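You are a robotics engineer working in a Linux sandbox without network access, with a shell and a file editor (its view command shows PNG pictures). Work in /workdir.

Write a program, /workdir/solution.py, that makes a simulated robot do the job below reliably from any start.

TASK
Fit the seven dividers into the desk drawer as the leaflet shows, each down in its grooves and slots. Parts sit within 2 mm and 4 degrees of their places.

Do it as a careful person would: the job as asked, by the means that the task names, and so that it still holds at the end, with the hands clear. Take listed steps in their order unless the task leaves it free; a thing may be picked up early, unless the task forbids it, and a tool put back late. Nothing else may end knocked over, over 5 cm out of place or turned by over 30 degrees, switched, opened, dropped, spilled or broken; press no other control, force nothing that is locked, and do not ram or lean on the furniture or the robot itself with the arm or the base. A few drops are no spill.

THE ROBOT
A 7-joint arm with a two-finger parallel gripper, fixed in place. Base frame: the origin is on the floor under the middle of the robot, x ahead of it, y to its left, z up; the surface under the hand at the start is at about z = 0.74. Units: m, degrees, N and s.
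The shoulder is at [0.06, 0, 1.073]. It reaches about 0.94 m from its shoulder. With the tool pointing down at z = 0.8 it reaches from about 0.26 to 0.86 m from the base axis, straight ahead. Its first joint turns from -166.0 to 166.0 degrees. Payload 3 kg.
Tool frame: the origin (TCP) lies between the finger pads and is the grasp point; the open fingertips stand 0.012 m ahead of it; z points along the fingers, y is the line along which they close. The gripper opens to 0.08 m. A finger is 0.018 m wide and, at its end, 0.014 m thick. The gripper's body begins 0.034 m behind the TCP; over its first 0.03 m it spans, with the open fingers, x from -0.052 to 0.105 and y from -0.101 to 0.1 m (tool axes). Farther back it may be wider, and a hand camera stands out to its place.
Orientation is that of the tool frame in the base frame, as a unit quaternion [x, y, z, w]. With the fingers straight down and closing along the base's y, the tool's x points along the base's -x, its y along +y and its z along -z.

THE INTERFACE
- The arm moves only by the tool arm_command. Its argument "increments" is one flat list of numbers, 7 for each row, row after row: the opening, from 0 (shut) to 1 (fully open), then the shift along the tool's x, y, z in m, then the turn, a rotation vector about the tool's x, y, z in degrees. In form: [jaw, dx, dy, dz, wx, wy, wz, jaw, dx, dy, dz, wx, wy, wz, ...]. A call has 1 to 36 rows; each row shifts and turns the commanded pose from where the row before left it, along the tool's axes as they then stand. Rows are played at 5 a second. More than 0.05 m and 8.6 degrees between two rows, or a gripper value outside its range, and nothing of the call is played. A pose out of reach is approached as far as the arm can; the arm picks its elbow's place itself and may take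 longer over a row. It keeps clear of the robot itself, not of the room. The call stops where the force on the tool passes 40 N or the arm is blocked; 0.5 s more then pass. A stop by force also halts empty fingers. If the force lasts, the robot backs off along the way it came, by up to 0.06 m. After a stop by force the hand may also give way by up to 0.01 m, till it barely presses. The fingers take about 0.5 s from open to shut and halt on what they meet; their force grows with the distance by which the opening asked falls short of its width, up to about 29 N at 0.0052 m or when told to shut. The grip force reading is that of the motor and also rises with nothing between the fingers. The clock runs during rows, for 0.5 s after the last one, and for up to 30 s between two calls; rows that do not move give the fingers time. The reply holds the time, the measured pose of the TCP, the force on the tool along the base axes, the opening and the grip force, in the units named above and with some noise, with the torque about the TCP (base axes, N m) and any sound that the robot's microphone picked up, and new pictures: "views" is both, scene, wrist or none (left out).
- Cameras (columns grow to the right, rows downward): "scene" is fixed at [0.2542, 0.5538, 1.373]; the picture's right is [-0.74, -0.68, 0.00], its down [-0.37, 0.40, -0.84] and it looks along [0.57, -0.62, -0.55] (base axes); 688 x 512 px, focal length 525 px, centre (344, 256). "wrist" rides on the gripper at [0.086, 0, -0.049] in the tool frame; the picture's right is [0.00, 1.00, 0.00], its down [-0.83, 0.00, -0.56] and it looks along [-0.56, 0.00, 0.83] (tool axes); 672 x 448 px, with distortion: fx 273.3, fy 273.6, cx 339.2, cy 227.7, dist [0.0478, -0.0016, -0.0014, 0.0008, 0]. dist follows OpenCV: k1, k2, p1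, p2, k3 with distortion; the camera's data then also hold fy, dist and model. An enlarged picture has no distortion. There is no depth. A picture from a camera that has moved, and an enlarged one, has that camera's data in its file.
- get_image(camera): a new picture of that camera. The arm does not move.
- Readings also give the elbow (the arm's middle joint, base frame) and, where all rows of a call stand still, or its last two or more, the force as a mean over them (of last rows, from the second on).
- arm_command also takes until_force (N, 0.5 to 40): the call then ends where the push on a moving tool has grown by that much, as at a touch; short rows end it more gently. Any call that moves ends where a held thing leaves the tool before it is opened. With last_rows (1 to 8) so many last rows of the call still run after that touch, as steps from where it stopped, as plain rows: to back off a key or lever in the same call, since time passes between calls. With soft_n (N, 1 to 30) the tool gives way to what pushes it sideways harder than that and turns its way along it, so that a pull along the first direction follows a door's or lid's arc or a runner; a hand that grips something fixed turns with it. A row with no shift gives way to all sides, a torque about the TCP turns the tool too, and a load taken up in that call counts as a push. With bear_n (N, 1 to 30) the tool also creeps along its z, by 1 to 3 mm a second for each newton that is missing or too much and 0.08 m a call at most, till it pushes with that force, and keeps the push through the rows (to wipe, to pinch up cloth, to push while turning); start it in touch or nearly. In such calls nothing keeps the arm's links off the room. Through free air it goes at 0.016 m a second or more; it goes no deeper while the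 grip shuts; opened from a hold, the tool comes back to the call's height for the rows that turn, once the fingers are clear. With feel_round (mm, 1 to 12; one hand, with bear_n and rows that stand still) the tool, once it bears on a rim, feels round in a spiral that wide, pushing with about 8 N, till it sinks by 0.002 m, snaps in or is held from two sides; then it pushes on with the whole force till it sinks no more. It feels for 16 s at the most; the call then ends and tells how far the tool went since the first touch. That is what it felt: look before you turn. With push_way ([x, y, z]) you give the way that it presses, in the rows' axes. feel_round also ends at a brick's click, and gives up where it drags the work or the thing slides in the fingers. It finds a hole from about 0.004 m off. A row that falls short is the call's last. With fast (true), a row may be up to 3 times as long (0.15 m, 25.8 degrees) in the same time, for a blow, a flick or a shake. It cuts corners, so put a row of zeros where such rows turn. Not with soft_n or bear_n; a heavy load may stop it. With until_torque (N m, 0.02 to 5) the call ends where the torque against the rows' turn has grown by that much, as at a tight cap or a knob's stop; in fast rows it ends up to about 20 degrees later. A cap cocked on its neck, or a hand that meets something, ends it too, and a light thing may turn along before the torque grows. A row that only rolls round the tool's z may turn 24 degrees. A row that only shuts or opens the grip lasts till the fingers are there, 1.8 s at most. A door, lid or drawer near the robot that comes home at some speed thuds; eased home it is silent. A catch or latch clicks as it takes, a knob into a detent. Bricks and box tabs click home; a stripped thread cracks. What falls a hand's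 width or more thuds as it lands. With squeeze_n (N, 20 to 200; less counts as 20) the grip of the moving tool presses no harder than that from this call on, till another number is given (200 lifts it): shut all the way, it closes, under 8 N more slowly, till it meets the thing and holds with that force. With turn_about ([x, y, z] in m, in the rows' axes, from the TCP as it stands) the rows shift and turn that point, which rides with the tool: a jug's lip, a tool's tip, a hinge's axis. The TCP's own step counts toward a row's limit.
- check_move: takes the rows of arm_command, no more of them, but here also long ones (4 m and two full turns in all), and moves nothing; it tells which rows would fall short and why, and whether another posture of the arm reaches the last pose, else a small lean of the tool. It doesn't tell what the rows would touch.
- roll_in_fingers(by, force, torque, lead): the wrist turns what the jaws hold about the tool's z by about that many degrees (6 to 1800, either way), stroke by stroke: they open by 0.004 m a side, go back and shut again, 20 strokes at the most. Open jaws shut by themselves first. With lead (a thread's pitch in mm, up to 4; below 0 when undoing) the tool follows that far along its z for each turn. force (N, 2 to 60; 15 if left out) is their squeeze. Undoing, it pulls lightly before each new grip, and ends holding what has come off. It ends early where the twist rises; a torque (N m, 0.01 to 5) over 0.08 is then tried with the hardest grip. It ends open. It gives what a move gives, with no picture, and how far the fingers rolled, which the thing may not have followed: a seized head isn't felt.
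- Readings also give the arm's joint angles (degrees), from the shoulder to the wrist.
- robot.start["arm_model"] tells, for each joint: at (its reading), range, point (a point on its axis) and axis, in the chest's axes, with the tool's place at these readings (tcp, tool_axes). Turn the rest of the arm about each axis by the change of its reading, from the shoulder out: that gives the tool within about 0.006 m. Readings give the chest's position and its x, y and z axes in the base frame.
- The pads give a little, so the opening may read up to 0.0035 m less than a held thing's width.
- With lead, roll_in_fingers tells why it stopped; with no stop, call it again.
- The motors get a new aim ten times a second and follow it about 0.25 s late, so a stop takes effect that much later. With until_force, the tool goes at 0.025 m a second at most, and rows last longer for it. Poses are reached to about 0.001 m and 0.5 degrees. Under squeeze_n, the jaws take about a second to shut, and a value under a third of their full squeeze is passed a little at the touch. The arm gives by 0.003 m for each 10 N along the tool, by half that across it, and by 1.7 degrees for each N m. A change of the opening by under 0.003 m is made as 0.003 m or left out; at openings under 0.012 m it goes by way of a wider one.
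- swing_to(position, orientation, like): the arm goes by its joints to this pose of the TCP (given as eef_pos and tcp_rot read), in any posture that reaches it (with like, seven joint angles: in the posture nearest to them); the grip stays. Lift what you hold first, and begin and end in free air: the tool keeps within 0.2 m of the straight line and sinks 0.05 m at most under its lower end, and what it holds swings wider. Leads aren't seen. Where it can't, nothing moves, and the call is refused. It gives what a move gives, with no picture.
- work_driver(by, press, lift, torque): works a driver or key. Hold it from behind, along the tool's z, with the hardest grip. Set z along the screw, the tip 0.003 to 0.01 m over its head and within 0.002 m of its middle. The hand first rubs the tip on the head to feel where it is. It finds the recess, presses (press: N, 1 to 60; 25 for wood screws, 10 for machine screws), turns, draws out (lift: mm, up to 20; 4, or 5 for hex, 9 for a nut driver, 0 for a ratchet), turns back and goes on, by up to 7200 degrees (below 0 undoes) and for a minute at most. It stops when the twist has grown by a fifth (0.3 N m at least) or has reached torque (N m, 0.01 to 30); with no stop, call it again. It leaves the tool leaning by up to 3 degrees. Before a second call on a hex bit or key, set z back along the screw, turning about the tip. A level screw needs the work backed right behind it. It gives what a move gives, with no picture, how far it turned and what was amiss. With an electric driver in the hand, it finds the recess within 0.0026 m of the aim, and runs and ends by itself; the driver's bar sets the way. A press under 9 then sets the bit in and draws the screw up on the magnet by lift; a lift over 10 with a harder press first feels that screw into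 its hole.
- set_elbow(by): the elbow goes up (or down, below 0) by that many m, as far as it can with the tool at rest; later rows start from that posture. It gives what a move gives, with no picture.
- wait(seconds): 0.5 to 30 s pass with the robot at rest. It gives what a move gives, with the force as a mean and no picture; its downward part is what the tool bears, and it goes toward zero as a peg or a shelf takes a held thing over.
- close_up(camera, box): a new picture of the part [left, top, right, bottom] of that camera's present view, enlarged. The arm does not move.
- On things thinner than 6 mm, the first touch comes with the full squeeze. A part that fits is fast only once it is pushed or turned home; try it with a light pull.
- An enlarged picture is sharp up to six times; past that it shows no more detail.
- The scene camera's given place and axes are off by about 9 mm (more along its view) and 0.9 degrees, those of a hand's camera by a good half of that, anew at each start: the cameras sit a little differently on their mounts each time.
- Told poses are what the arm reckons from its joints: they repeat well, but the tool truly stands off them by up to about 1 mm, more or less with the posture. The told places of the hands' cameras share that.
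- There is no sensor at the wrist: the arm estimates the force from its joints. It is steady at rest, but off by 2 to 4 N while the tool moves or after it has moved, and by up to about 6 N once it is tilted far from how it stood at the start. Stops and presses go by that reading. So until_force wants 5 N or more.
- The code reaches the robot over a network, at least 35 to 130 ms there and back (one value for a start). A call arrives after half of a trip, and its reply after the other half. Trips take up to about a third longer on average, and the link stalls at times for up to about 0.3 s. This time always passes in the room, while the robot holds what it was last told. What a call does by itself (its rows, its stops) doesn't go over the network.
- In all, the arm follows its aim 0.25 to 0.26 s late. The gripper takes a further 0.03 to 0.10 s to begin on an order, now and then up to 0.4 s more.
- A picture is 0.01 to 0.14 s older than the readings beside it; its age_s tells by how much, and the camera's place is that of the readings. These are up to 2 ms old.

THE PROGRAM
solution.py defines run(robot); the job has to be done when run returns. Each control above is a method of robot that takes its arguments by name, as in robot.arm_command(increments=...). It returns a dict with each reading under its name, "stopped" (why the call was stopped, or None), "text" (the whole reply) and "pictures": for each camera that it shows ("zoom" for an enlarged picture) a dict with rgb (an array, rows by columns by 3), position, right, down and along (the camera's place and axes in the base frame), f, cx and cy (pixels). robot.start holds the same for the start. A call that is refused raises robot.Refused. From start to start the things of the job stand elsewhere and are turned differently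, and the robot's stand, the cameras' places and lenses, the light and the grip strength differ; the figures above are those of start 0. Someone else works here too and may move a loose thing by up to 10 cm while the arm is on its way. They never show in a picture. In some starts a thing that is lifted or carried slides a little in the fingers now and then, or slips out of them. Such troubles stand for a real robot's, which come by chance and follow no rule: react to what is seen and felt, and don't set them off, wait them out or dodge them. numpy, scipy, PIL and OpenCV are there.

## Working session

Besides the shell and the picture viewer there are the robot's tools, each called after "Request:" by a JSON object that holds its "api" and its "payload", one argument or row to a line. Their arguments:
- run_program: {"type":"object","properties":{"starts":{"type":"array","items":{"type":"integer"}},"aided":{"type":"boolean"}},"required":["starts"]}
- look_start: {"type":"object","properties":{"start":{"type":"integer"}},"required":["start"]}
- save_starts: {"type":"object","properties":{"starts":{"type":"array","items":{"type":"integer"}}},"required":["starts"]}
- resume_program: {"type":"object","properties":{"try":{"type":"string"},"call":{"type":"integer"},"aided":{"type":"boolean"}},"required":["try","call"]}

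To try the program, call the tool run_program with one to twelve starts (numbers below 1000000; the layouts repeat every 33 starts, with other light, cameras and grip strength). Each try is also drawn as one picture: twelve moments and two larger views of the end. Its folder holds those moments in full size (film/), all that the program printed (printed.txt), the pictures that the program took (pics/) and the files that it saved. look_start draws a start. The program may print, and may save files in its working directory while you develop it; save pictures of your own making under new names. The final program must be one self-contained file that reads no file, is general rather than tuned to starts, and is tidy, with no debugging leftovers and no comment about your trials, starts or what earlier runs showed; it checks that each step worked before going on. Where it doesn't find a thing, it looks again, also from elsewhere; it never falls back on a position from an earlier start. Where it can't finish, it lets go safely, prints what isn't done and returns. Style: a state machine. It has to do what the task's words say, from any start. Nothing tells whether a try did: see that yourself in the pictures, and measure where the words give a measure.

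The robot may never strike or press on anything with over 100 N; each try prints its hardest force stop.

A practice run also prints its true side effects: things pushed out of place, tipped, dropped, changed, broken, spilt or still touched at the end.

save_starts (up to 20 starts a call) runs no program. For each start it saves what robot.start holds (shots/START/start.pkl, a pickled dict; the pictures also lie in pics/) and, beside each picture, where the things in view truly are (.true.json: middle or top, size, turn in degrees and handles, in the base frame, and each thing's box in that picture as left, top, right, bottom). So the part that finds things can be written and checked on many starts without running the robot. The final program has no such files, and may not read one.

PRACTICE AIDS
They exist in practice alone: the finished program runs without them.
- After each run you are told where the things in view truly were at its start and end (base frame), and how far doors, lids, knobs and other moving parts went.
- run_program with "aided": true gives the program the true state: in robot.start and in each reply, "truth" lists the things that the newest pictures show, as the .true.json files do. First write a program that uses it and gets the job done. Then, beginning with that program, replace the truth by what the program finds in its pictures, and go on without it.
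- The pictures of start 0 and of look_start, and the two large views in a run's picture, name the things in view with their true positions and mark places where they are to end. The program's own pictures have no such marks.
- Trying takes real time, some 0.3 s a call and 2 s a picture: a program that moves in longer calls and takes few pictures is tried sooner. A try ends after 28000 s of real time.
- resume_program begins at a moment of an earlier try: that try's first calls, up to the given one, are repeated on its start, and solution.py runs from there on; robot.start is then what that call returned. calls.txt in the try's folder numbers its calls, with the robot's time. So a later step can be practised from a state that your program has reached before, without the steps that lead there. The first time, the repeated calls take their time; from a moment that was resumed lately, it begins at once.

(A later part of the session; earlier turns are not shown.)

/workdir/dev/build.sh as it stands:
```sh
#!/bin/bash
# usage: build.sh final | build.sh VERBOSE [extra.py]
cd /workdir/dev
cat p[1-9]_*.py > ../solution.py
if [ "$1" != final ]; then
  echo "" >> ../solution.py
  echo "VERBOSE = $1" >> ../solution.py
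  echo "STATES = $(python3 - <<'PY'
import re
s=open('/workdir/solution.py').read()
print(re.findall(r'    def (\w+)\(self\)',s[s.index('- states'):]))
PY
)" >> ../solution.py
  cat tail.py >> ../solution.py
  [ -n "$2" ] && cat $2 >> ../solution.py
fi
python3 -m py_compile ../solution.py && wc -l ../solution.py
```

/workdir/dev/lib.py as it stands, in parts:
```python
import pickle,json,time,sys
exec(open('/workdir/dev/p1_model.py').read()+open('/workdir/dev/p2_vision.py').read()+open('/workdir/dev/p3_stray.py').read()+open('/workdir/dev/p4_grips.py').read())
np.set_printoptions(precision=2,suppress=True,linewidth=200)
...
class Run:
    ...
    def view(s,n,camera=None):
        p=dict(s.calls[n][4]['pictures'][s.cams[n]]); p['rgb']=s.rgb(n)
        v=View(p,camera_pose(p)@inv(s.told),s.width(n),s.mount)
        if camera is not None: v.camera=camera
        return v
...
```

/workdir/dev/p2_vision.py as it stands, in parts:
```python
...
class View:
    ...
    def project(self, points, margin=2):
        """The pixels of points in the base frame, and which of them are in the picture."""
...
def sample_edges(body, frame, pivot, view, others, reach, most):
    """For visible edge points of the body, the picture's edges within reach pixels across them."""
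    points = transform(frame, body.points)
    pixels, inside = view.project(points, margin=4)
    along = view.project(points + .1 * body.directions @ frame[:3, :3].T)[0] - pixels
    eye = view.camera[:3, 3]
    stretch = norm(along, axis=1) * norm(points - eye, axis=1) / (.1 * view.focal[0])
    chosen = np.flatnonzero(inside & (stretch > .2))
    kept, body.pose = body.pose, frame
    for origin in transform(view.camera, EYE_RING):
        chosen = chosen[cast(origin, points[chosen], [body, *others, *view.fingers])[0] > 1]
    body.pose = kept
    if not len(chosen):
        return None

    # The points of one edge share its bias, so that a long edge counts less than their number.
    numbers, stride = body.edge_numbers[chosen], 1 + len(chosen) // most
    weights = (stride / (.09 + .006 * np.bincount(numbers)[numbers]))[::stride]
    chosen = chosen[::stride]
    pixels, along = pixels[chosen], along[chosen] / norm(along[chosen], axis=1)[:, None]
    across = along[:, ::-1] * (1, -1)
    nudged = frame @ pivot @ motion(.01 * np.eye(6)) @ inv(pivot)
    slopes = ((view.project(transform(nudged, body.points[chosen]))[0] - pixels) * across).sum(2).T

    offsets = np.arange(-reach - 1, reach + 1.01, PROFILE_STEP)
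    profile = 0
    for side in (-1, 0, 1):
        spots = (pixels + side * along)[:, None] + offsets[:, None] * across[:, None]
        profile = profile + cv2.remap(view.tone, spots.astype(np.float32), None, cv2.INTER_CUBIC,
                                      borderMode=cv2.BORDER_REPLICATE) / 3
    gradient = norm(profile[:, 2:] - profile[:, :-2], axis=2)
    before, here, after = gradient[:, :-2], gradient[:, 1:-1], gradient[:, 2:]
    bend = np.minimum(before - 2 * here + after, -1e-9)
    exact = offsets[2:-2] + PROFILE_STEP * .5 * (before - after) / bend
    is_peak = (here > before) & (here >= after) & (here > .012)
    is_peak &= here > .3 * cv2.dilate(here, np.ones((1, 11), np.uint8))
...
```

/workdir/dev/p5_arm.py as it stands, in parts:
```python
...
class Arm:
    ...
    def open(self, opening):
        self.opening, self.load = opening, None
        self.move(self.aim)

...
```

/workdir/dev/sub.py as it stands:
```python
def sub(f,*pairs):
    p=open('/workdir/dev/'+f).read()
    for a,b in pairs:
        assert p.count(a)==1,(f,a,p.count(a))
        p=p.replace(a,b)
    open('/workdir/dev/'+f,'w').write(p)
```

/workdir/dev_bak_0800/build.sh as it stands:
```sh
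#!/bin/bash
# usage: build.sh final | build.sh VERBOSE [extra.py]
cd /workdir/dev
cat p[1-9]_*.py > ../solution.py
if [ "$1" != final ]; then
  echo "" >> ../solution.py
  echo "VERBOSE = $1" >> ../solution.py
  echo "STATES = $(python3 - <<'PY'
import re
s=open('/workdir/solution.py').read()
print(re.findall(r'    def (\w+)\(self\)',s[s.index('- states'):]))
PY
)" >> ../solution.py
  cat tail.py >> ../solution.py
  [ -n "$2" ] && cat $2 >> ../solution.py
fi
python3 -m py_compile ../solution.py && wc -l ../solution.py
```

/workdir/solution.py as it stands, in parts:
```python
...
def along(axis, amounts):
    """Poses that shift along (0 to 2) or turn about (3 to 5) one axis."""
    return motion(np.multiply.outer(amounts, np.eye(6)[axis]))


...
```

Request:
{"api": "run_program", "payload": {
  "starts": [308,309,310,311,312,313,314,315],
  "aided": true
}}

```text
start 308: the program ran to its end; ended at 1326 s after 636 calls; force stops 0; side effects: none; picture: runs/033_start308/film.png
truly, at the start (base frame, m): long divider middle [0.354, 0.658, 0.78], turned 45.0 degrees; long divider middle [0.322, 0.689, 0.78], turned 45.0 degrees; cross divider middle [0.29, 0.721, 0.78], turned 45.0 degrees; cross divider middle [0.258, 0.753, 0.78], turned 45.0 degrees; short divider middle [0.679, 0.332, 0.78], turned 45.0 degrees; short divider middle [0.714, 0.297, 0.78], turned 45.0 degrees; short divider middle [0.75, 0.261, 0.78], turned 45.0 degrees; grooved desk drawer middle [0.507, 0.493, 0.792], turned -45.0 degrees; divider kit board middle [0.513, 0.498, 0.756], turned -45.0 degrees
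truly, at the end (base frame, m): long divider middle [0.544, 0.531, 0.786], turned -45.0 degrees; long divider middle [0.494, 0.482, 0.786], turned 135.0 degrees; cross divider middle [0.484, 0.542, 0.786], turned 45.0 degrees; cross divider middle [0.555, 0.471, 0.786], turned 45.0 degrees; short divider middle [0.568, 0.414, 0.786], turned 45.0 degrees; short divider middle [0.426, 0.556, 0.786], turned 45.0 degrees; short divider middle [0.497, 0.485, 0.786], turned 45.0 degrees; grooved desk drawer middle [0.507, 0.494, 0.792], turned -45.0 degrees; divider kit board middle [0.513, 0.498, 0.756], turned -45.0 degrees; divider leaflet middle [0.706, 0.771, 0.873], turned -37.0 degrees
truly, parts that move: first panel cam turns from 0 (shut) to 170 (open) degrees: -0 at the start, -0 to -0 on the way, -0 at the end
All seven dividers are in place.

start 309: the program ran to its end; ended at 1659 s after 789 calls; force stops 1, the hardest at 40 N; side effects: none; picture: runs/033_start309/film.png
truly, at the start (base frame, m): long divider middle [0.318, 0.693, 0.78], turned 45.0 degrees; long divider middle [0.287, 0.725, 0.78], turned 45.0 degrees; cross divider middle [0.255, 0.757, 0.78], turned 45.0 degrees; cross divider middle [0.223, 0.788, 0.78], turned 45.0 degrees; short divider middle [0.644, 0.368, 0.78], turned 45.0 degrees; short divider middle [0.679, 0.332, 0.78], turned 45.0 degrees; short divider middle [0.714, 0.297, 0.78], turned 45.0 degrees
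truly, at the end (base frame, m): long divider middle [0.508, 0.566, 0.786], turned -45.0 degrees; long divider middle [0.459, 0.516, 0.786], turned 135.0 degrees; cross divider middle [0.519, 0.506, 0.786], turned -135.0 degrees; cross divider middle [0.448, 0.577, 0.786], turned 45.0 degrees; short divider middle [0.533, 0.449, 0.786], turned 45.0 degrees; short divider middle [0.39, 0.59, 0.786], turned 45.0 degrees; short divider middle [0.461, 0.519, 0.786], turned 45.0 degrees; grooved desk drawer middle [0.471, 0.528, 0.792], turned -45.0 degrees; divider kit board middle [0.478, 0.534, 0.756], turned -45.0 degrees; divider leaflet middle [0.671, 0.765, 0.873], turned -42.0 degrees
truly, parts that move: first panel cam turns from 0 (shut) to 170 (open) degrees: -0 at the start, -0 to -0 on the way, -0 at the end
All seven dividers are in place.

start 310: the program ran to its end; ended at 880 s after 465 calls; force stops 0; side effects: none; picture: runs/033_start310/film.png
truly, at the start (base frame, m): long divider middle [0.424, 0.658, 0.78], turned 45.0 degrees; long divider middle [0.393, 0.689, 0.78], turned 45.0 degrees; cross divider middle [0.361, 0.721, 0.78], turned 45.0 degrees; cross divider middle [0.329, 0.753, 0.78], turned 45.0 degrees; short divider middle [0.75, 0.332, 0.78], turned 45.0 degrees; short divider middle [0.785, 0.297, 0.78], turned 45.0 degrees; short divider middle [0.82, 0.261, 0.78], turned 45.0 degrees
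truly, at the end (base frame, m): long divider middle [0.615, 0.53, 0.786], turned -45.0 degrees; long divider middle [0.566, 0.481, 0.786], turned -45.0 degrees; cross divider middle [0.556, 0.541, 0.786], turned 45.0 degrees; cross divider middle [0.626, 0.47, 0.786], turned 45.0 degrees; short divider middle [0.499, 0.555, 0.786], turned 45.0 degrees; short divider middle [0.569, 0.484, 0.786], turned 45.0 degrees; short divider middle [0.639, 0.413, 0.786], turned 45.0 degrees; grooved desk drawer middle [0.578, 0.493, 0.792], turned -45.0 degrees; divider kit board middle [0.583, 0.498, 0.756], turned -45.0 degrees; divider leaflet middle [0.787, 0.745, 0.873], turned -45.0 degrees
truly, parts that move: first panel cam turns from 0 (shut) to 170 (open) degrees: -0 at the start, -0 to -0 on the way, -0 at the end
All seven dividers are in place.

start 311: the program ran to its end; ended at 770 s after 334 calls; force stops 0; side effects: none; picture: runs/033_start311/film.png
truly, at the start (base frame, m): long divider middle [0.665, 0.315, 0.78], turned 0.0 degrees; long divider middle [0.665, 0.36, 0.78], turned 0.0 degrees; cross divider middle [0.665, 0.405, 0.78], turned 0.0 degrees; cross divider middle [0.665, 0.45, 0.78], turned 0.0 degrees; short divider middle [0.665, -0.145, 0.78], turned 0.0 degrees; short divider middle [0.665, -0.195, 0.78], turned 0.0 degrees; short divider middle [0.665, -0.245, 0.78], turned 0.0 degrees; seat cover middle [0.662, -0.469, 0.798], its own corners [[0.532, -0.586, 0.799], [0.78, -0.591, 0.799], [0.787, -0.359, 0.799], [0.539, -0.354, 0.799]], 100% lying open; stool seat board middle [0.66, -0.47, 0.789], turned 0.0 degrees; grooved desk drawer middle [0.658, 0.09, 0.792], turned -90.0 degrees
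truly, at the end (base frame, m): long divider middle [0.71, 0.089, 0.786], turned 90.0 degrees; long divider middle [0.64, 0.089, 0.786], turned -90.0 degrees; cross divider middle [0.573, 0.057, 0.786], turned -90.0 degrees; cross divider middle [0.612, 0.05, 0.763], turned -90.0 degrees; short divider middle [0.665, -0.145, 0.78], turned 0.0 degrees; short divider middle [0.665, -0.195, 0.78], turned 0.0 degrees; short divider middle [0.665, -0.245, 0.78], turned 0.0 degrees; grooved desk drawer middle [0.657, 0.09, 0.792], turned -90.0 degrees; divider kit board middle [0.665, 0.09, 0.756], turned -90.0 degrees
truly, parts that move: first panel cam turns from 0 (shut) to 170 (open) degrees: -0 at the start, -0 to -0 on the way, -0 at the end
Stopped: could not get at the divider | Not in place: 3 (cross), 4 (cross), 5 (short), 6 (short), 7 (short)

start 312: the program ran to its end; ended at 1134 s after 558 calls; force stops 0; side effects: none; picture: runs/033_start312/film.png
truly, at the start (base frame, m): long divider middle [0.389, 0.693, 0.78], turned 45.0 degrees; long divider middle [0.357, 0.725, 0.78], turned 45.0 degrees; cross divider middle [0.325, 0.757, 0.78], turned 45.0 degrees; cross divider middle [0.294, 0.788, 0.78], turned 45.0 degrees; short divider middle [0.714, 0.368, 0.78], turned 45.0 degrees; short divider middle [0.75, 0.332, 0.78], turned 45.0 degrees; short divider middle [0.785, 0.297, 0.78], turned 45.0 degrees
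truly, at the end (base frame, m): long divider middle [0.579, 0.565, 0.786], turned 135.0 degrees; long divider middle [0.53, 0.515, 0.786], turned -45.0 degrees; cross divider middle [0.519, 0.575, 0.786], turned 45.0 degrees; cross divider middle [0.59, 0.504, 0.786], turned 45.0 degrees; short divider middle [0.462, 0.588, 0.786], turned 45.0 degrees; short divider middle [0.533, 0.518, 0.786], turned 45.0 degrees; short divider middle [0.603, 0.448, 0.786], turned 45.0 degrees; grooved desk drawer middle [0.542, 0.527, 0.792], turned -45.0 degrees; divider kit board middle [0.548, 0.534, 0.756], turned -45.0 degrees; divider leaflet middle [0.727, 0.766, 0.873], turned -50.0 degrees
All seven dividers are in place.

start 313: the program ran to its end; ended at 1126 s after 567 calls; force stops 0; side effects: none; picture: runs/033_start313/film.png
truly, at the start (base frame, m): long divider middle [0.665, 0.315, 0.78], turned 0.0 degrees; long divider middle [0.665, 0.36, 0.78], turned 0.0 degrees; cross divider middle [0.665, 0.405, 0.78], turned 0.0 degrees; cross divider middle [0.665, 0.45, 0.78], turned 0.0 degrees; short divider middle [0.665, -0.145, 0.78], turned 0.0 degrees; short divider middle [0.665, -0.195, 0.78], turned 0.0 degrees; short divider middle [0.665, -0.245, 0.78], turned 0.0 degrees; grooved desk drawer middle [0.658, 0.09, 0.792], turned -90.0 degrees
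truly, at the end (base frame, m): long divider middle [0.709, 0.091, 0.786], turned -90.0 degrees; long divider middle [0.639, 0.091, 0.786], turned -90.0 degrees; cross divider middle [0.674, 0.041, 0.786], turned 180.0 degrees; cross divider middle [0.675, 0.141, 0.786], turned 0.0 degrees; short divider middle [0.644, 0.192, 0.786], turned 0.0 degrees; short divider middle [0.643, 0.092, 0.786], turned 0.0 degrees; short divider middle [0.644, -0.009, 0.786], turned 0.0 degrees; grooved desk drawer middle [0.657, 0.091, 0.792], turned -90.0 degrees; divider kit board middle [0.665, 0.09, 0.756], turned -90.0 degrees; divider leaflet middle [0.994, 0.041, 0.873], turned -88.0 degrees
truly, parts that move: first panel cam turns from 0 (shut) to 170 (open) degrees: -0 at the start, -0 to -0 on the way, -0 at the end
All seven dividers are in place.

start 314: the program ran to its end; ended at 793 s after 430 calls; force stops 0; side effects: none; picture: runs/033_start314/film.png
truly, at the start (base frame, m): long divider middle [0.354, 0.658, 0.78], turned 45.0 degrees; long divider middle [0.322, 0.689, 0.78], turned 45.0 degrees; cross divider middle [0.29, 0.721, 0.78], turned 45.0 degrees; cross divider middle [0.258, 0.753, 0.78], turned 45.0 degrees; short divider middle [0.679, 0.332, 0.78], turned 45.0 degrees; short divider middle [0.714, 0.297, 0.78], turned 45.0 degrees; short divider middle [0.75, 0.261, 0.78], turned 45.0 degrees
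truly, at the end (base frame, m): long divider middle [0.544, 0.53, 0.786], turned -45.0 degrees; long divider middle [0.494, 0.48, 0.786], turned -45.0 degrees; cross divider middle [0.484, 0.54, 0.786], turned -135.0 degrees; cross divider middle [0.555, 0.469, 0.786], turned 45.0 degrees; short divider middle [0.427, 0.554, 0.786], turned 45.0 degrees; short divider middle [0.498, 0.483, 0.786], turned 45.0 degrees; short divider middle [0.568, 0.413, 0.786], turned 45.0 degrees; grooved desk drawer middle [0.506, 0.492, 0.792], turned -45.0 degrees; divider kit board middle [0.513, 0.498, 0.756], turned -45.0 degrees; divider leaflet middle [0.698, 0.76, 0.873], turned -45.0 degrees; trolley kit board middle [0.502, 0.516, 0.56], turned -45.0 degrees
truly, parts that move: island right top drawer slides from 0 (shut) to 351 (open) mm: 0 at the start, 0 to 0 on the way, 0 at the end
All seven dividers are in place.

start 315: the program ran to its end; ended at 957 s after 496 calls; force stops 0; side effects: none; picture: runs/033_start315/film.png
truly, at the start (base frame, m): long divider middle [0.283, 0.728, 0.78], turned 45.0 degrees; long divider middle [0.251, 0.76, 0.78], turned 45.0 degrees; cross divider middle [0.219, 0.792, 0.78], turned 45.0 degrees; cross divider middle [0.188, 0.824, 0.78], turned 45.0 degrees; short divider middle [0.608, 0.403, 0.78], turned 45.0 degrees; short divider middle [0.644, 0.368, 0.78], turned 45.0 degrees; short divider middle [0.679, 0.332, 0.78], turned 45.0 degrees; grooved desk drawer middle [0.437, 0.564, 0.792], turned -45.0 degrees
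truly, at the end (base frame, m): long divider middle [0.473, 0.6, 0.786], turned -45.0 degrees; long divider middle [0.423, 0.55, 0.786], turned -45.0 degrees; cross divider middle [0.413, 0.611, 0.786], turned -135.0 degrees; cross divider middle [0.483, 0.539, 0.786], turned -135.0 degrees; short divider middle [0.355, 0.624, 0.786], turned 45.0 degrees; short divider middle [0.497, 0.483, 0.786], turned 45.0 degrees; short divider middle [0.426, 0.553, 0.786], turned 45.0 degrees; grooved desk drawer middle [0.436, 0.563, 0.792], turned -45.0 degrees; divider kit board middle [0.442, 0.569, 0.756], turned -45.0 degrees; divider leaflet middle [0.689, 0.741, 0.873], turned -49.0 degrees
truly, parts that move: island right top drawer slides from 0 (shut) to 351 (open) mm: 0 at the start, 0 to 0 on the way, 0 at the end
All seven dividers are in place.
```

```bash
cd /workdir; python3 dev/sum.py 033 | awk '/start311|start309/{p=1} /start31[02345]|start308/{p=0} p' | cut -c1-900; python3 dev/sum.py 033 | grep -c slip@
```

```text
033_start309 
  #0 carry slip@20 (14,211,63|-140,-6,-82) E0 lay@42 (-128,36,76|90,-0,-91) F35 
  #1 carry slip@95 (-11,271,25|-0,0,0) F0 
  #2 carry slip@141 (-13,336,26|0,0,-72) twin pick-FAIL@154 scan scan (-11,363,25|-180,-0,-178) F0 lay@190 (-125,36,76|-89,0,91) F35 regrip@223 (-13,337,20|-180,-0,90) E0 lay@271 (-128,35,76|-90,0,91) F35 
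  #3 carry slip@299 (-51,11,66|-122,-6,-92) E0 lay@324 (-129,35,76|90,-0,-91) F35 
  #3 carry slip@352 (-213,-3,-4|-107,3,98) E6 lay@377 (-126,35,76|90,-0,-91) F35 
  #4 carry slip@431 scan (-17,-205,11|0,0,-113) twin (-18,-205,11|0,0,-113) twin 
  #5 carry slip@487 (-20,-167,32|-0,-0,0) FORCE@502 drag@498 (62,-167,33|-0,-0,-0) drag@512 (68,-167,33|-0,-0,0) F0 lay@543 (-100,34,68|-72,10,64) F25 regrip@572 (-17,-205,11|0,0,-113) F45 lay@622 search-BLOCKED@633 unwind@635 (-96,-27,69|103,-4,109) E0 lay@658 (-128,36,76|-90,-0,91) F35 regrip@687 
  #6 carry slip@700 (-74,-32,67|65,5,101) E0 lay@723 (-127,36,76|-90,-0,91) F35 regrip@753
033_start311 
  #0 carry slip@20 (-10,224,25|13,0,-0) F0 
  #1 pick slip@69 (-10,270,26|-180,-0,-0) F0 
  #1 carry slip@96 (-46,123,55|-70,17,96) E0 lay@118 (-128,35,76|90,-0,-91) F35 
  #2 carry slip@166 (-6,226,2|-0,0,90) twin 
  #2 carry slip@184 scan scan (-8,216,6|-175,0,-90) drag@207 (-3,203,6|-0,0,90) drag@221 (-4,241,6|-19,0,90) drag@235 (-9,203,5|180,1,-93) drag@249 (-16,281,2|-180,-0,-90) drag@263 (-11,281,6|-180,0,-90) E0 lay@289 (-129,-36,80|-90,-0,92) F35 take-FAIL@307 (-63,-40,8|-90,-0,93) 
  Stopped: could not get at the divider
54
```

View /workdir/runs/033_start311/film.png

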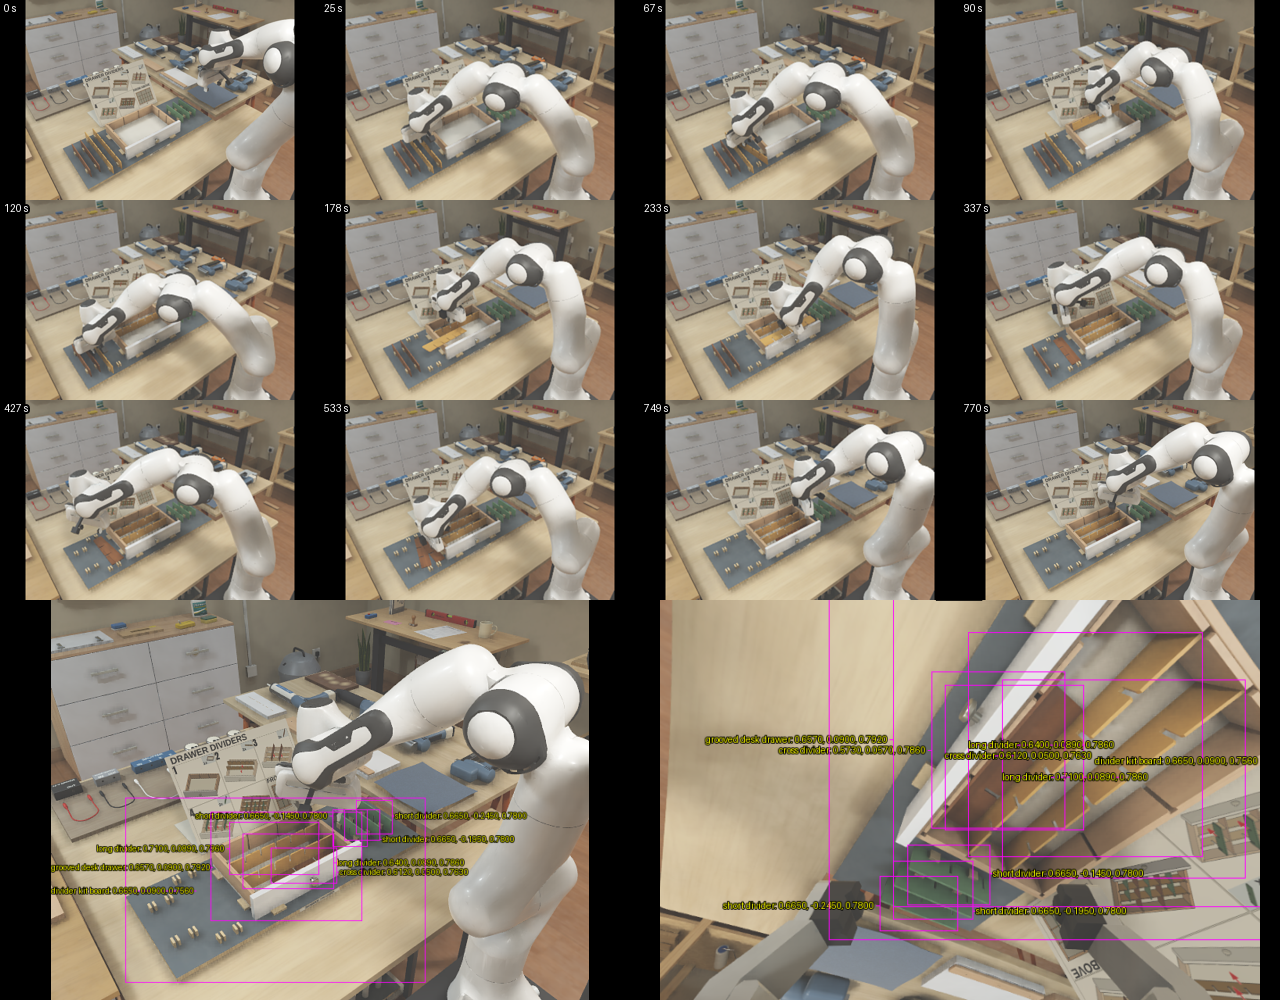

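```bash
cd /workdir; grep -nE "^   ! (49[6-9]|50[0-4]|63[2-5]) |^drag|^plan\[5\]|^unwind|^lay\[[45]\]|BLOCKED" runs/033_start309/trace.txt | cut -c1-400; cat dev/t_calls.py; cd dev; python3 t_calls.py 033_start309 498 504 | cut -c1-260
```

```text
100:plan[5] 480-479 > locate 
104:plan[5] 498-497 > drag 
105:   ! 500 t: 1038.9 | contact_force: [-0.6, -1.2, 1.4] | width: 0.0 | stopped in row 12: the force on the tool changed by as much as was asked; the commanded pose now lies on the row's line, as far along as the tool got
106:   ! 501 t: 1040.1 | contact_force: [0.9, -0.2, 1.4] | width: 0.0 | stopped in row 3: the force on the tool changed by as much as was asked; the commanded pose now lies on the row's line, as far along as the tool got
107:   ! 502 t: 1044.8 | contact_force: [-0.7, -0.6, 3.1] | width: 0.0099 | stops so far: 1, the hardest at 40 N | stopped in row 21: the force on the tool passed its limit at 40 N (the readings are from after the stop); the commanded pose is now the measured one
108:drag[5] 498-503 > search at [  89.7 -166.9   32.2] ypr [-0.1 -0.4  0.1] hand at [  68.4 -174.5   99.1] ypr [87.4  0.1  2. ] cpu 3
110:plan[5] 512-511 > drag 
113:drag[5] 512-518 > search at [  91.6 -167.2   33.1] ypr [-0.  -0.2 -0.5] hand at [ 105.3 -172.9   99.8] ypr [-89.4  -4.6  10.2] cpu 1
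115:plan[5] 527-531 > take cost 14.9 open 20 size 4 tilt 30 turn 188 tool [  68.    0.   22.   47.    0. -174.] lean 0
120:lay[5] 543-549 > let_go 
123:plan[5] 560-560 > take cost 3.9 open 31 size 4 tilt 38 turn -92 tool [-68.   0.  14.   0. -15.   0.] lean 25
143:search[6] 633-634 > BLOCKED
144:unwind[6] 635-638 > search 
exec(open('/workdir/dev/lib.py').read())
R=Run(sys.argv[1]); F=R.fits[5][3]['fit'][0]
for n in range(int(sys.argv[2]),int(sys.argv[3])+1):
    e=R.calls[n]; r=e[4]
    if 'eef_pos' not in r or e[2]!='arm_command': print(n,e[2]); continue
    T=pose(np.array(r['eef_pos'])*1000); T[:3,:3]=Rotation.from_quat(r['tcp_rot']).as_matrix(); T=inv(F)@T@TOOL_DOWN
    print(n,{k:v for k,v in e[3].items() if k!='increments'},len(e[3].get('increments',[]))//7,T[:3,3].round(1),Rotation.from_matrix(T[:3,:3]).as_euler('ZYX',degrees=True).round(),'w %.1f'%(r['width']*1000),r.get('contact_force'),(r.get('stopped') or '')[:50])
498 check_move
499 {} 30 [ -24.4 -173.9  110.1] [87. -1.  2.] w 0.0 [1.0, -2.0, 0.7] 
500 {'until_force': 5} 14 [ -25.6 -173.6   71.8] [87. -1.  2.] w 0.0 [-0.6, -1.2, 1.4] stopped in row 12: the force on the tool changed b
501 {'until_force': 8} 4 [ -24.9 -173.6   71.8] [87. -0.  2.] w 0.0 [0.9, -0.2, 1.4] stopped in row 3: the force on the tool changed by
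502 {'bear_n': 5, 'until_force': 18} 26 [  65.2 -173.8   72.6] [87. -1.  1.] w 9.9 [-0.7, -0.6, 3.1] stopped in row 21: the force on the tool passed it
503 {} 5 [  66.6 -174.1  101.8] [87. -0.  1.] w 0.0 [0.4, 0.7, -0.6] 
504 {} 22 [-33.2  -0.3 203.8] [ 0. -0.  0.] w 80.1 [0.3, -0.1, 0.8] 
```

```bash
cd /workdir/dev; cat > e.py <<'E'
from sub import sub
sub('p2_vision.py',
("    along = view.project(points + .1","    ahead = view.project(points + .1"),
("stretch = norm(along, axis=1)","stretch = norm(ahead, axis=1)"),
("pixels, along = pixels[chosen], along[chosen] / norm(along[chosen], axis=1)[:, None]\n    across = along[:, ::-1]","pixels, ahead = pixels[chosen], ahead[chosen] / norm(ahead[chosen], axis=1)[:, None]\n    across = ahead[:, ::-1]"),
("(pixels + side * along)","(pixels + side * ahead)"))
E
python3 e.py; ./build.sh final; cd ..; diff dev/final_v1.py solution.py | grep '^>' | cut -c1-104; awk 'length>100' solution.py | wc -l; grep -nE "VERBOSE|truth|pickle|trace" solution.py; md5sum solution.py
```

```text
1483 ../solution.py
>         # Hue counts double: it has less grain than brightness, and shadows hardly change it.
>         tone = (self.rgb / 255) ** .7
>         self.tone = cv2.GaussianBlur(2 * tone - tone.mean(2, keepdims=True), (0, 0), .6)
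>     ahead = view.project(points + .1 * body.directions @ frame[:3, :3].T)[0] - pixels
>     stretch = norm(ahead, axis=1) * norm(points - eye, axis=1) / (.1 * view.focal[0])
>     pixels, ahead = pixels[chosen], ahead[chosen] / norm(ahead[chosen], axis=1)[:, None]
>     across = ahead[:, ::-1] * (1, -1)
>         spots = (pixels + side * ahead)[:, None] + offsets[:, None] * across[:, None]
> # How uncertain a divider's pose in the fingers is: on picking it up, later, and once lined up.
> FRESH, CARRIED, STEADY = [(play, across, play, .03, 3, .7 * play)
>                           for play, across in ((.3, 1), (.3, .3), (.06, .06))]
> 
>         self.centring = pose()      # from the middle between the fingers to the told TCP
>             offset = pose((spot, 0, GRIP_HEIGHT)) @ TOOL_DOWN @ self.centring
>     def measure_grasp(self, view, spread=CARRIED, doubt=1.15):
>         slide = (4, 0, 12, 0 if self.arm.load == FACES else 8, 5, 0)
>         turned = self.fit(self.divider, [view], spread, **options)
>         slid = self.fit(self.divider, [view], np.maximum(spread, slide), **options)
>         """How far the worse end of a divider stands out of its place; None if it is not seen
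>         there, or better seen caught on the slots or the tops of others."""
>         fit, *caught = [self.fit(divider, views, (.5, .4, 4, .4, 2, .15), start=raised(place, z))
>                         for z in (0, HALF_HEIGHT, 2 * HALF_HEIGHT)]
>         if fit.support < max(.42, *[other.support for other in caught]):
>             return None
>         return np.abs(ends[:, 2] + HALF_HEIGHT).max()
>         if fit.support < .48:
>             offset = step_between(view.tool @ self.grasp, self.divider.pose)
>             self.grasp = self.grasp @ motion(offset * (1, 0, 1, 0, 1, 0))
>             if self.measure_grasp(view, FRESH):
>                 self.centring = along(1, inv(self.grasp)[1, 3])
>         seen = self.measure_grasp(self.arm.look(), STEADY, doubt=1.4)
>         if seen and np.abs(self.lower_edge() - ENTERED).max() < 2.5:
>         """Looks at the divider in the drawer from two sides."""
>         self.views = [self.look_at_kit()]
>         self.views.append(self.look_at_kit())
>         return self.judge
> 
>     def judge(self):
>         """Goes on if the latest views show the divider down in its place."""
>         self.attempt("get the divider down in its grooves", 10)
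>         error = self.seating(self.divider, self.number, self.views)
>             return self.judge
>         target, self.grasp = self.grip.tool @ self.centring, inv(self.centring) @ self.grip.grasp
>         self.arm.opening = self.grip.opening
>         self.travel(backed(target, STAND_OFF), SEARCH_HEIGHT)
0
57ff41b4bdc8f8f5f10e1ebdc67e3d71  solution.py
```

Request:
{"api": "run_program", "payload": {
  "starts": [400,401,402,403,404,405,406,407,408,409,410,411]
}}

```text
start 400: the program ran to its end; ended at 474 s after 266 calls; force stops 0; side effects: none; picture: runs/034_start400/film.png
truly, at the start (base frame, m): long divider middle [0.715, 0.165, 0.78], turned 0.0 degrees; long divider middle [0.715, 0.21, 0.78], turned 0.0 degrees; cross divider middle [0.715, 0.255, 0.78], turned 0.0 degrees; cross divider middle [0.715, 0.3, 0.78], turned 0.0 degrees; short divider middle [0.715, -0.295, 0.78], turned 0.0 degrees; short divider middle [0.715, -0.345, 0.78], turned 0.0 degrees; short divider middle [0.715, -0.395, 0.78], turned 0.0 degrees; grooved desk drawer middle [0.708, -0.06, 0.792], turned -90.0 degrees; divider kit board middle [0.715, -0.06, 0.756], turned -90.0 degrees
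truly, at the end (base frame, m): long divider middle [0.761, -0.06, 0.786], turned 90.0 degrees; long divider middle [0.691, -0.06, 0.786], turned 90.0 degrees; cross divider middle [0.725, -0.01, 0.786], turned 0.0 degrees; cross divider middle [0.725, -0.11, 0.786], turned 0.0 degrees; short divider middle [0.695, 0.04, 0.786], turned 0.0 degrees; short divider middle [0.695, -0.06, 0.786], turned 0.0 degrees; short divider middle [0.695, -0.16, 0.786], turned 0.0 degrees; grooved desk drawer middle [0.708, -0.06, 0.792], turned -90.0 degrees; divider kit board middle [0.715, -0.06, 0.756], turned -90.0 degrees; divider leaflet middle [1.035, -0.063, 0.873], turned -85.0 degrees
truly, parts that move: island right top drawer slides from 0 (shut) to 351 (open) mm: 0 at the start, 0 to 0 on the way, 0 at the end
All seven dividers are in place.

start 401: the program ran to its end; ended at 280 s after 182 calls; force stops 0; side effects: none; picture: runs/034_start401/film.png
truly, at the start (base frame, m): long divider middle [0.665, 0.215, 0.78], turned 0.0 degrees; long divider middle [0.665, 0.26, 0.78], turned 0.0 degrees; cross divider middle [0.665, 0.305, 0.78], turned 0.0 degrees; cross divider middle [0.665, 0.35, 0.78], turned 0.0 degrees; short divider middle [0.665, -0.245, 0.78], turned 0.0 degrees; short divider middle [0.665, -0.295, 0.78], turned 0.0 degrees; short divider middle [0.665, -0.345, 0.78], turned 0.0 degrees
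truly, at the end (base frame, m): long divider middle [0.71, -0.01, 0.786], turned 90.0 degrees; long divider middle [0.64, -0.01, 0.786], turned 90.0 degrees; cross divider middle [0.675, 0.04, 0.786], turned 0.0 degrees; cross divider middle [0.675, -0.06, 0.786], turned 0.0 degrees; short divider middle [0.645, 0.09, 0.786], turned 0.0 degrees; short divider middle [0.644, -0.01, 0.786], turned 0.0 degrees; short divider middle [0.644, -0.11, 0.786], turned 0.0 degrees; grooved desk drawer middle [0.658, -0.01, 0.792], turned -90.0 degrees; divider kit board middle [0.665, -0.01, 0.756], turned -90.0 degrees; divider leaflet middle [0.968, -0.043, 0.873], turned -84.0 degrees
truly, parts that move: island right top drawer slides from 0 (shut) to 351 (open) mm: 0 at the start, 0 to 0 on the way, 0 at the end
All seven dividers are in place.

start 402: the program ran to its end; ended at 443 s after 282 calls; force stops 0; side effects: none; picture: runs/034_start402/film.png
truly, at the start (base frame, m): long divider middle [0.665, 0.215, 0.78], turned 0.0 degrees; long divider middle [0.665, 0.26, 0.78], turned 0.0 degrees; cross divider middle [0.665, 0.305, 0.78], turned 0.0 degrees; cross divider middle [0.665, 0.35, 0.78], turned 0.0 degrees; short divider middle [0.665, -0.245, 0.78], turned 0.0 degrees; short divider middle [0.665, -0.295, 0.78], turned 0.0 degrees; short divider middle [0.665, -0.345, 0.78], turned 0.0 degrees; grooved desk drawer middle [0.658, -0.01, 0.792], turned -90.0 degrees; divider kit board middle [0.665, -0.01, 0.756], turned -90.0 degrees
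truly, at the end (base frame, m): long divider middle [0.71, -0.01, 0.786], turned 90.0 degrees; long divider middle [0.64, -0.01, 0.786], turned -90.0 degrees; cross divider middle [0.675, 0.04, 0.786], turned 0.0 degrees; cross divider middle [0.675, -0.06, 0.786], turned 0.0 degrees; short divider middle [0.645, 0.09, 0.786], turned 0.0 degrees; short divider middle [0.645, -0.01, 0.786], turned 0.0 degrees; short divider middle [0.644, -0.11, 0.786], turned 0.0 degrees; grooved desk drawer middle [0.658, -0.01, 0.792], turned -90.0 degrees; divider kit board middle [0.665, -0.01, 0.756], turned -90.0 degrees; divider leaflet middle [0.98, -0.049, 0.873], turned -81.0 degrees
truly, parts that move: first panel cam turns from 0 (shut) to 170 (open) degrees: -0 at the start, -0 to -0 on the way, -0 at the end
All seven dividers are in place.

start 403: the program ran to its end; ended at 416 s after 254 calls; force stops 0; side effects: none; picture: runs/034_start403/film.png
truly, at the start (base frame, m): long divider middle [0.665, 0.265, 0.78], turned 0.0 degrees; long divider middle [0.665, 0.31, 0.78], turned 0.0 degrees; cross divider middle [0.665, 0.355, 0.78], turned 0.0 degrees; cross divider middle [0.665, 0.4, 0.78], turned 0.0 degrees; short divider middle [0.665, -0.195, 0.78], turned 0.0 degrees; short divider middle [0.665, -0.245, 0.78], turned 0.0 degrees; short divider middle [0.665, -0.295, 0.78], turned 0.0 degrees
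truly, at the end (base frame, m): long divider middle [0.71, 0.04, 0.786], turned 90.0 degrees; long divider middle [0.64, 0.04, 0.786], turned 90.0 degrees; cross divider middle [0.674, 0.09, 0.786], turned 0.0 degrees; cross divider middle [0.675, -0.01, 0.786], turned 180.0 degrees; short divider middle [0.643, 0.14, 0.786], turned 0.0 degrees; short divider middle [0.644, 0.04, 0.786], turned 0.0 degrees; short divider middle [0.644, -0.06, 0.786], turned 0.0 degrees; grooved desk drawer middle [0.657, 0.04, 0.792], turned -90.0 degrees; divider kit board middle [0.665, 0.04, 0.756], turned -90.0 degrees; divider leaflet middle [0.958, 0.054, 0.873], turned -89.0 degrees
truly, parts that move: island right top drawer slides from 0 (shut) to 351 (open) mm: 0 at the start, 0 to 0 on the way, 0 at the end; first panel cam turns from 0 (shut) to 170 (open) degrees: -0 at the start, -0 to -0 on the way, -0 at the end
All seven dividers are in place.

start 404: the program ran to its end; ended at 311 s after 197 calls; force stops 0; side effects: none; picture: runs/034_start404/film.png
truly, at the start (base frame, m): long divider middle [0.389, 0.693, 0.78], turned 45.0 degrees; long divider middle [0.357, 0.725, 0.78], turned 45.0 degrees; cross divider middle [0.325, 0.757, 0.78], turned 45.0 degrees; cross divider middle [0.293, 0.788, 0.78], turned 45.0 degrees; short divider middle [0.714, 0.368, 0.78], turned 45.0 degrees; short divider middle [0.75, 0.332, 0.78], turned 45.0 degrees; short divider middle [0.785, 0.297, 0.78], turned 45.0 degrees; grooved desk drawer middle [0.543, 0.529, 0.792], turned -45.0 degrees; divider kit board middle [0.548, 0.534, 0.756], turned -45.0 degrees
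truly, at the end (base frame, m): long divider middle [0.58, 0.566, 0.786], turned 135.0 degrees; long divider middle [0.531, 0.516, 0.786], turned 135.0 degrees; cross divider middle [0.519, 0.576, 0.786], turned 45.0 degrees; cross divider middle [0.591, 0.506, 0.786], turned 45.0 degrees; short divider middle [0.463, 0.59, 0.786], turned 45.0 degrees; short divider middle [0.533, 0.519, 0.786], turned 45.0 degrees; short divider middle [0.604, 0.449, 0.786], turned 45.0 degrees; grooved desk drawer middle [0.543, 0.529, 0.792], turned -45.0 degrees; divider kit board middle [0.548, 0.534, 0.756], turned -45.0 degrees; divider leaflet middle [0.818, 0.718, 0.873], turned -56.0 degrees
All seven dividers are in place.

start 405: the program ran to its end; ended at 301 s after 197 calls; force stops 0; side effects: none; picture: runs/034_start405/film.png
truly, at the start (base frame, m): long divider middle [0.665, 0.215, 0.78], turned 0.0 degrees; long divider middle [0.665, 0.26, 0.78], turned 0.0 degrees; cross divider middle [0.665, 0.305, 0.78], turned 0.0 degrees; cross divider middle [0.665, 0.35, 0.78], turned 0.0 degrees; short divider middle [0.665, -0.245, 0.78], turned 0.0 degrees; short divider middle [0.665, -0.295, 0.78], turned 0.0 degrees; short divider middle [0.665, -0.345, 0.78], turned 0.0 degrees; grooved desk drawer middle [0.658, -0.01, 0.792], turned -90.0 degrees
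truly, at the end (base frame, m): long divider middle [0.711, -0.01, 0.786], turned 90.0 degrees; long divider middle [0.641, -0.01, 0.786], turned 90.0 degrees; cross divider middle [0.675, 0.04, 0.786], turned 0.0 degrees; cross divider middle [0.675, -0.06, 0.786], turned 0.0 degrees; short divider middle [0.644, 0.09, 0.786], turned 0.0 degrees; short divider middle [0.645, -0.01, 0.786], turned 0.0 degrees; short divider middle [0.645, -0.11, 0.786], turned 0.0 degrees; grooved desk drawer middle [0.658, -0.01, 0.792], turned -90.0 degrees; divider kit board middle [0.665, -0.01, 0.756], turned -90.0 degrees; divider leaflet middle [0.985, 0.04, 0.873], turned -101.0 degrees
truly, parts that move: first panel cam turns from 0 (shut) to 170 (open) degrees: -0 at the start, -0 to -0 on the way, -0 at the end
All seven dividers are in place.

start 406: the program ran to its end; ended at 282 s after 187 calls; force stops 0; side effects: none; picture: runs/034_start406/film.png
truly, at the start (base frame, m): long divider middle [0.665, 0.165, 0.78], turned 0.0 degrees; long divider middle [0.665, 0.21, 0.78], turned 0.0 degrees; cross divider middle [0.665, 0.255, 0.78], turned 0.0 degrees; cross divider middle [0.665, 0.3, 0.78], turned 0.0 degrees; short divider middle [0.665, -0.295, 0.78], turned 0.0 degrees; short divider middle [0.665, -0.345, 0.78], turned 0.0 degrees; short divider middle [0.665, -0.395, 0.78], turned 0.0 degrees; grooved desk drawer middle [0.658, -0.06, 0.792], turned -90.0 degrees
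truly, at the end (base frame, m): long divider middle [0.71, -0.061, 0.786], turned 90.0 degrees; long divider middle [0.64, -0.06, 0.786], turned 90.0 degrees; cross divider middle [0.675, -0.01, 0.786], turned 0.0 degrees; cross divider middle [0.675, -0.11, 0.786], turned 0.0 degrees; short divider middle [0.644, 0.04, 0.786], turned 0.0 degrees; short divider middle [0.645, -0.06, 0.786], turned 0.0 degrees; short divider middle [0.645, -0.161, 0.786], turned 0.0 degrees; grooved desk drawer middle [0.658, -0.06, 0.792], turned -90.0 degrees; divider kit board middle [0.665, -0.06, 0.756], turned -90.0 degrees; divider leaflet middle [0.992, -0.085, 0.873], turned -89.0 degrees
truly, parts that move: island right top drawer slides from 0 (shut) to 351 (open) mm: 0 at the start, 0 to 0 on the way, 0 at the end
All seven dividers are in place.

start 407: the program ran to its end; ended at 304 s after 192 calls; force stops 0; side effects: none; picture: runs/034_start407/film.png
truly, at the start (base frame, m): long divider middle [0.354, 0.658, 0.78], turned 45.0 degrees; long divider middle [0.322, 0.689, 0.78], turned 45.0 degrees; cross divider middle [0.29, 0.721, 0.78], turned 45.0 degrees; cross divider middle [0.258, 0.753, 0.78], turned 45.0 degrees; short divider middle [0.679, 0.332, 0.78], turned 45.0 degrees; short divider middle [0.714, 0.297, 0.78], turned 45.0 degrees; short divider middle [0.75, 0.261, 0.78], turned 45.0 degrees
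truly, at the end (base frame, m): long divider middle [0.545, 0.531, 0.786], turned 135.0 degrees; long divider middle [0.495, 0.481, 0.786], turned 135.0 degrees; cross divider middle [0.484, 0.541, 0.786], turned 45.0 degrees; cross divider middle [0.555, 0.471, 0.786], turned 45.0 degrees; short divider middle [0.427, 0.555, 0.786], turned 45.0 degrees; short divider middle [0.498, 0.484, 0.786], turned 45.0 degrees; short divider middle [0.569, 0.414, 0.786], turned 45.0 degrees; grooved desk drawer middle [0.507, 0.493, 0.792], turned -45.0 degrees; divider kit board middle [0.513, 0.498, 0.756], turned -45.0 degrees; divider leaflet middle [0.706, 0.771, 0.873], turned -37.0 degrees
truly, parts that move: first panel cam turns from 0 (shut) to 170 (open) degrees: -0 at the start, -0 to -0 on the way, -0 at the end
All seven dividers are in place.

start 408: the program ran to its end; ended at 480 s after 273 calls; force stops 0; side effects: none; picture: runs/034_start408/film.png
truly, at the start (base frame, m): long divider middle [0.318, 0.693, 0.78], turned 45.0 degrees; long divider middle [0.287, 0.725, 0.78], turned 45.0 degrees; cross divider middle [0.255, 0.757, 0.78], turned 45.0 degrees; cross divider middle [0.223, 0.788, 0.78], turned 45.0 degrees; short divider middle [0.644, 0.368, 0.78], turned 45.0 degrees; short divider middle [0.679, 0.332, 0.78], turned 45.0 degrees; short divider middle [0.714, 0.297, 0.78], turned 45.0 degrees; grooved desk drawer middle [0.472, 0.528, 0.792], turned -45.0 degrees; divider kit board middle [0.477, 0.534, 0.756], turned -45.0 degrees
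truly, at the end (base frame, m): long divider middle [0.51, 0.566, 0.786], turned 135.0 degrees; long divider middle [0.46, 0.516, 0.786], turned -45.0 degrees; cross divider middle [0.449, 0.577, 0.786], turned 45.0 degrees; cross divider middle [0.521, 0.506, 0.786], turned 45.0 degrees; short divider middle [0.393, 0.59, 0.786], turned 45.0 degrees; short divider middle [0.463, 0.519, 0.786], turned 45.0 degrees; short divider middle [0.534, 0.449, 0.786], turned 45.0 degrees; grooved desk drawer middle [0.472, 0.528, 0.792], turned -45.0 degrees; divider kit board middle [0.478, 0.534, 0.756], turned -45.0 degrees; divider leaflet middle [0.671, 0.765, 0.873], turned -42.0 degrees
truly, parts that move: first panel cam turns from 0 (shut) to 170 (open) degrees: -0 at the start, -0 to -0 on the way, -0 at the end; island right top drawer slides from 0 (shut) to 351 (open) mm: 0 at the start, 0 to 0 on the way, 0 at the end
All seven dividers are in place.

start 409: the program ran to its end; ended at 679 s after 358 calls; force stops 0; side effects: none; picture: runs/034_start409/film.png
truly, at the start (base frame, m): long divider middle [0.424, 0.658, 0.78], turned 45.0 degrees; long divider middle [0.392, 0.689, 0.78], turned 45.0 degrees; cross divider middle [0.361, 0.721, 0.78], turned 45.0 degrees; cross divider middle [0.329, 0.753, 0.78], turned 45.0 degrees; short divider middle [0.75, 0.332, 0.78], turned 45.0 degrees; short divider middle [0.785, 0.297, 0.78], turned 45.0 degrees; short divider middle [0.82, 0.262, 0.78], turned 45.0 degrees
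truly, at the end (base frame, m): long divider middle [0.616, 0.53, 0.786], turned 135.0 degrees; long divider middle [0.566, 0.481, 0.786], turned 135.0 degrees; cross divider middle [0.625, 0.47, 0.786], turned -135.0 degrees; cross divider middle [0.555, 0.541, 0.786], turned 45.0 degrees; short divider middle [0.498, 0.554, 0.786], turned 45.0 degrees; short divider middle [0.64, 0.413, 0.786], turned 45.0 degrees; short divider middle [0.569, 0.483, 0.786], turned 45.0 degrees; grooved desk drawer middle [0.578, 0.493, 0.792], turned -45.0 degrees; divider kit board middle [0.583, 0.499, 0.756], turned -45.0 degrees; divider leaflet middle [0.787, 0.745, 0.873], turned -45.0 degrees
truly, parts that move: first panel cam turns from 0 (shut) to 170 (open) degrees: -0 at the start, -0 to -0 on the way, -0 at the end; island right top drawer slides from 0 (shut) to 351 (open) mm: 0 at the start, 0 to 0 on the way, 0 at the end
All seven dividers are in place.

start 410: the program ran to its end; ended at 285 s after 182 calls; force stops 0; side effects: none; picture: runs/034_start410/film.png
truly, at the start (base frame, m): long divider middle [0.665, 0.315, 0.78], turned 0.0 degrees; long divider middle [0.665, 0.36, 0.78], turned 0.0 degrees; cross divider middle [0.665, 0.405, 0.78], turned 0.0 degrees; cross divider middle [0.665, 0.45, 0.78], turned 0.0 degrees; short divider middle [0.665, -0.145, 0.78], turned 0.0 degrees; short divider middle [0.665, -0.195, 0.78], turned 0.0 degrees; short divider middle [0.665, -0.245, 0.78], turned 0.0 degrees; grooved desk drawer middle [0.658, 0.09, 0.792], turned -90.0 degrees; divider kit board middle [0.665, 0.09, 0.756], turned -90.0 degrees
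truly, at the end (base frame, m): long divider middle [0.71, 0.09, 0.786], turned 90.0 degrees; long divider middle [0.64, 0.09, 0.786], turned 90.0 degrees; cross divider middle [0.676, 0.14, 0.786], turned 0.0 degrees; cross divider middle [0.675, 0.04, 0.786], turned 0.0 degrees; short divider middle [0.645, 0.19, 0.786], turned 0.0 degrees; short divider middle [0.645, 0.09, 0.786], turned 0.0 degrees; short divider middle [0.645, -0.011, 0.786], turned 0.0 degrees; grooved desk drawer middle [0.658, 0.09, 0.792], turned -90.0 degrees; divider kit board middle [0.665, 0.09, 0.756], turned -90.0 degrees; divider leaflet middle [0.965, 0.04, 0.873], turned -89.0 degrees; trolley kit board middle [0.67, 0.11, 0.56], turned -90.0 degrees
truly, parts that move: island right top drawer slides from 0 (shut) to 351 (open) mm: 0 at the start, 0 to 0 on the way, 0 at the end
All seven dividers are in place.

start 411: the program ran to its end; ended at 282 s after 182 calls; force stops 0; side effects: none; picture: runs/034_start411/film.png
truly, at the start (base frame, m): long divider middle [0.389, 0.693, 0.78], turned 45.0 degrees; long divider middle [0.357, 0.725, 0.78], turned 45.0 degrees; cross divider middle [0.325, 0.757, 0.78], turned 45.0 degrees; cross divider middle [0.293, 0.788, 0.78], turned 45.0 degrees; short divider middle [0.714, 0.368, 0.78], turned 45.0 degrees; short divider middle [0.75, 0.332, 0.78], turned 45.0 degrees; short divider middle [0.785, 0.297, 0.78], turned 45.0 degrees
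truly, at the end (base frame, m): long divider middle [0.58, 0.566, 0.786], turned 135.0 degrees; long divider middle [0.53, 0.516, 0.786], turned 135.0 degrees; cross divider middle [0.519, 0.576, 0.786], turned 45.0 degrees; cross divider middle [0.591, 0.505, 0.786], turned 45.0 degrees; short divider middle [0.463, 0.589, 0.786], turned 45.0 degrees; short divider middle [0.533, 0.52, 0.786], turned 45.0 degrees; short divider middle [0.604, 0.449, 0.786], turned 45.0 degrees; grooved desk drawer middle [0.543, 0.529, 0.792], turned -45.0 degrees; divider kit board middle [0.548, 0.534, 0.756], turned -45.0 degrees; divider leaflet middle [0.727, 0.766, 0.873], turned -50.0 degrees
All seven dividers are in place.
```

```bash
cd /workdir; ls runs/034_start400 runs/034_start400/film | tr '\n' ' '; ls runs/034_start400/pics | tail -4; cat runs/034_start400/pics/$(ls runs/034_start400/pics | grep json | tail -1) | head -c 600; echo; for d in runs/034_*; do echo -n "${d#runs/034_} "; awk '{c=($4=="arm_command")?"":($4=="get_image")?"":$1":"substr($4,1,5)" "; printf "%s", c}' $d/calls.txt; echo; done
```

```text
runs/034_start400: calls.txt film film.png pics printed.txt solution.py  runs/034_start400/film: 00_0s.png 01_25s.png 02_50s.png 03_76s.png 04_102s.png 05_130s.png 06_159s.png 07_202s.png 08_256s.png 09_326s.png 10_404s.png 11_474s.png 305_wrist.json
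305_wrist.png
308_wrist.json
308_wrist.png
{"position": [0.6457, 0.0282, 1.0227], "right": [0.8174, 0.576, 0.0043], "down": [0.4744, -0.6774, 0.5622], "along": [0.3268, -0.4576, -0.827], "f": 273.3, "cx": 339.2, "cy": 227.7, "fy": 273.6, "dist": [0.0478, -0.0016, -0.0014, 0.0008, 0], "model": "radial", "age_s": 0.035}
start400 166:check 196:set_e 197:swing 206:check 233:check 246:set_e 
start401 
start402 53:check 73:check 
start403 105:check 132:check 133:check 
start404 
start405 
start406 
start407 
start408 53:check 80:set_e 162:check 229:check 
start409 52:check 134:check 135:check 149:check 176:check 190:set_e 285:check 299:check 326:check 339:set_e 
start410 
start411 
```

```bash
cd /workdir; cat > dev/t_a.py <<'E'
import glob,cv2,numpy as np
ims=[]
for s in (400,402,403,408,409):
    d=f'runs/034_start{s}'; C=[l.split() for l in open(d+'/calls.txt')]
    P=sorted(f for f in glob.glob(d+'/pics/*.png') if not f.split('/')[-1].startswith('000'))
    G=[int(c[0]) for c in C if c[3]=='get_image']; assert len(G)==len(P)
    for i,c in enumerate(C):
        if c[3]=='check_move' and C[i-1][3]!='check_move':
            k=max(j for j,g in enumerate(G) if g<int(c[0]))-1
            im=cv2.resize(cv2.imread(P[k]),(420,280),interpolation=cv2.INTER_AREA)
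            cv2.putText(im,f'{s} call {G[k]}',(5,20),0,.65,(0,0,255),2); ims.append(im)
ims+=[ims[0]*0]*(-len(ims)%4)
cv2.imwrite('dev/o.png',np.vstack([np.hstack(ims[i:i+4]) for i in range(0,len(ims),4)]))
ims=[]
for d in sorted(glob.glob('runs/034_*')):
    im=cv2.resize(cv2.imread(sorted(glob.glob(d+'/pics/*wrist.png'))[-2]),(420,280),interpolation=cv2.INTER_AREA)
    cv2.putText(im,d[-3:],(5,20),0,.65,(0,0,255),2); ims.append(im)
cv2.imwrite('dev/o2.png',np.vstack([np.hstack(ims[i:i+4]) for i in range(0,len(ims),4)]))
E
python3 dev/t_a.py
```

```text
(no output)
```

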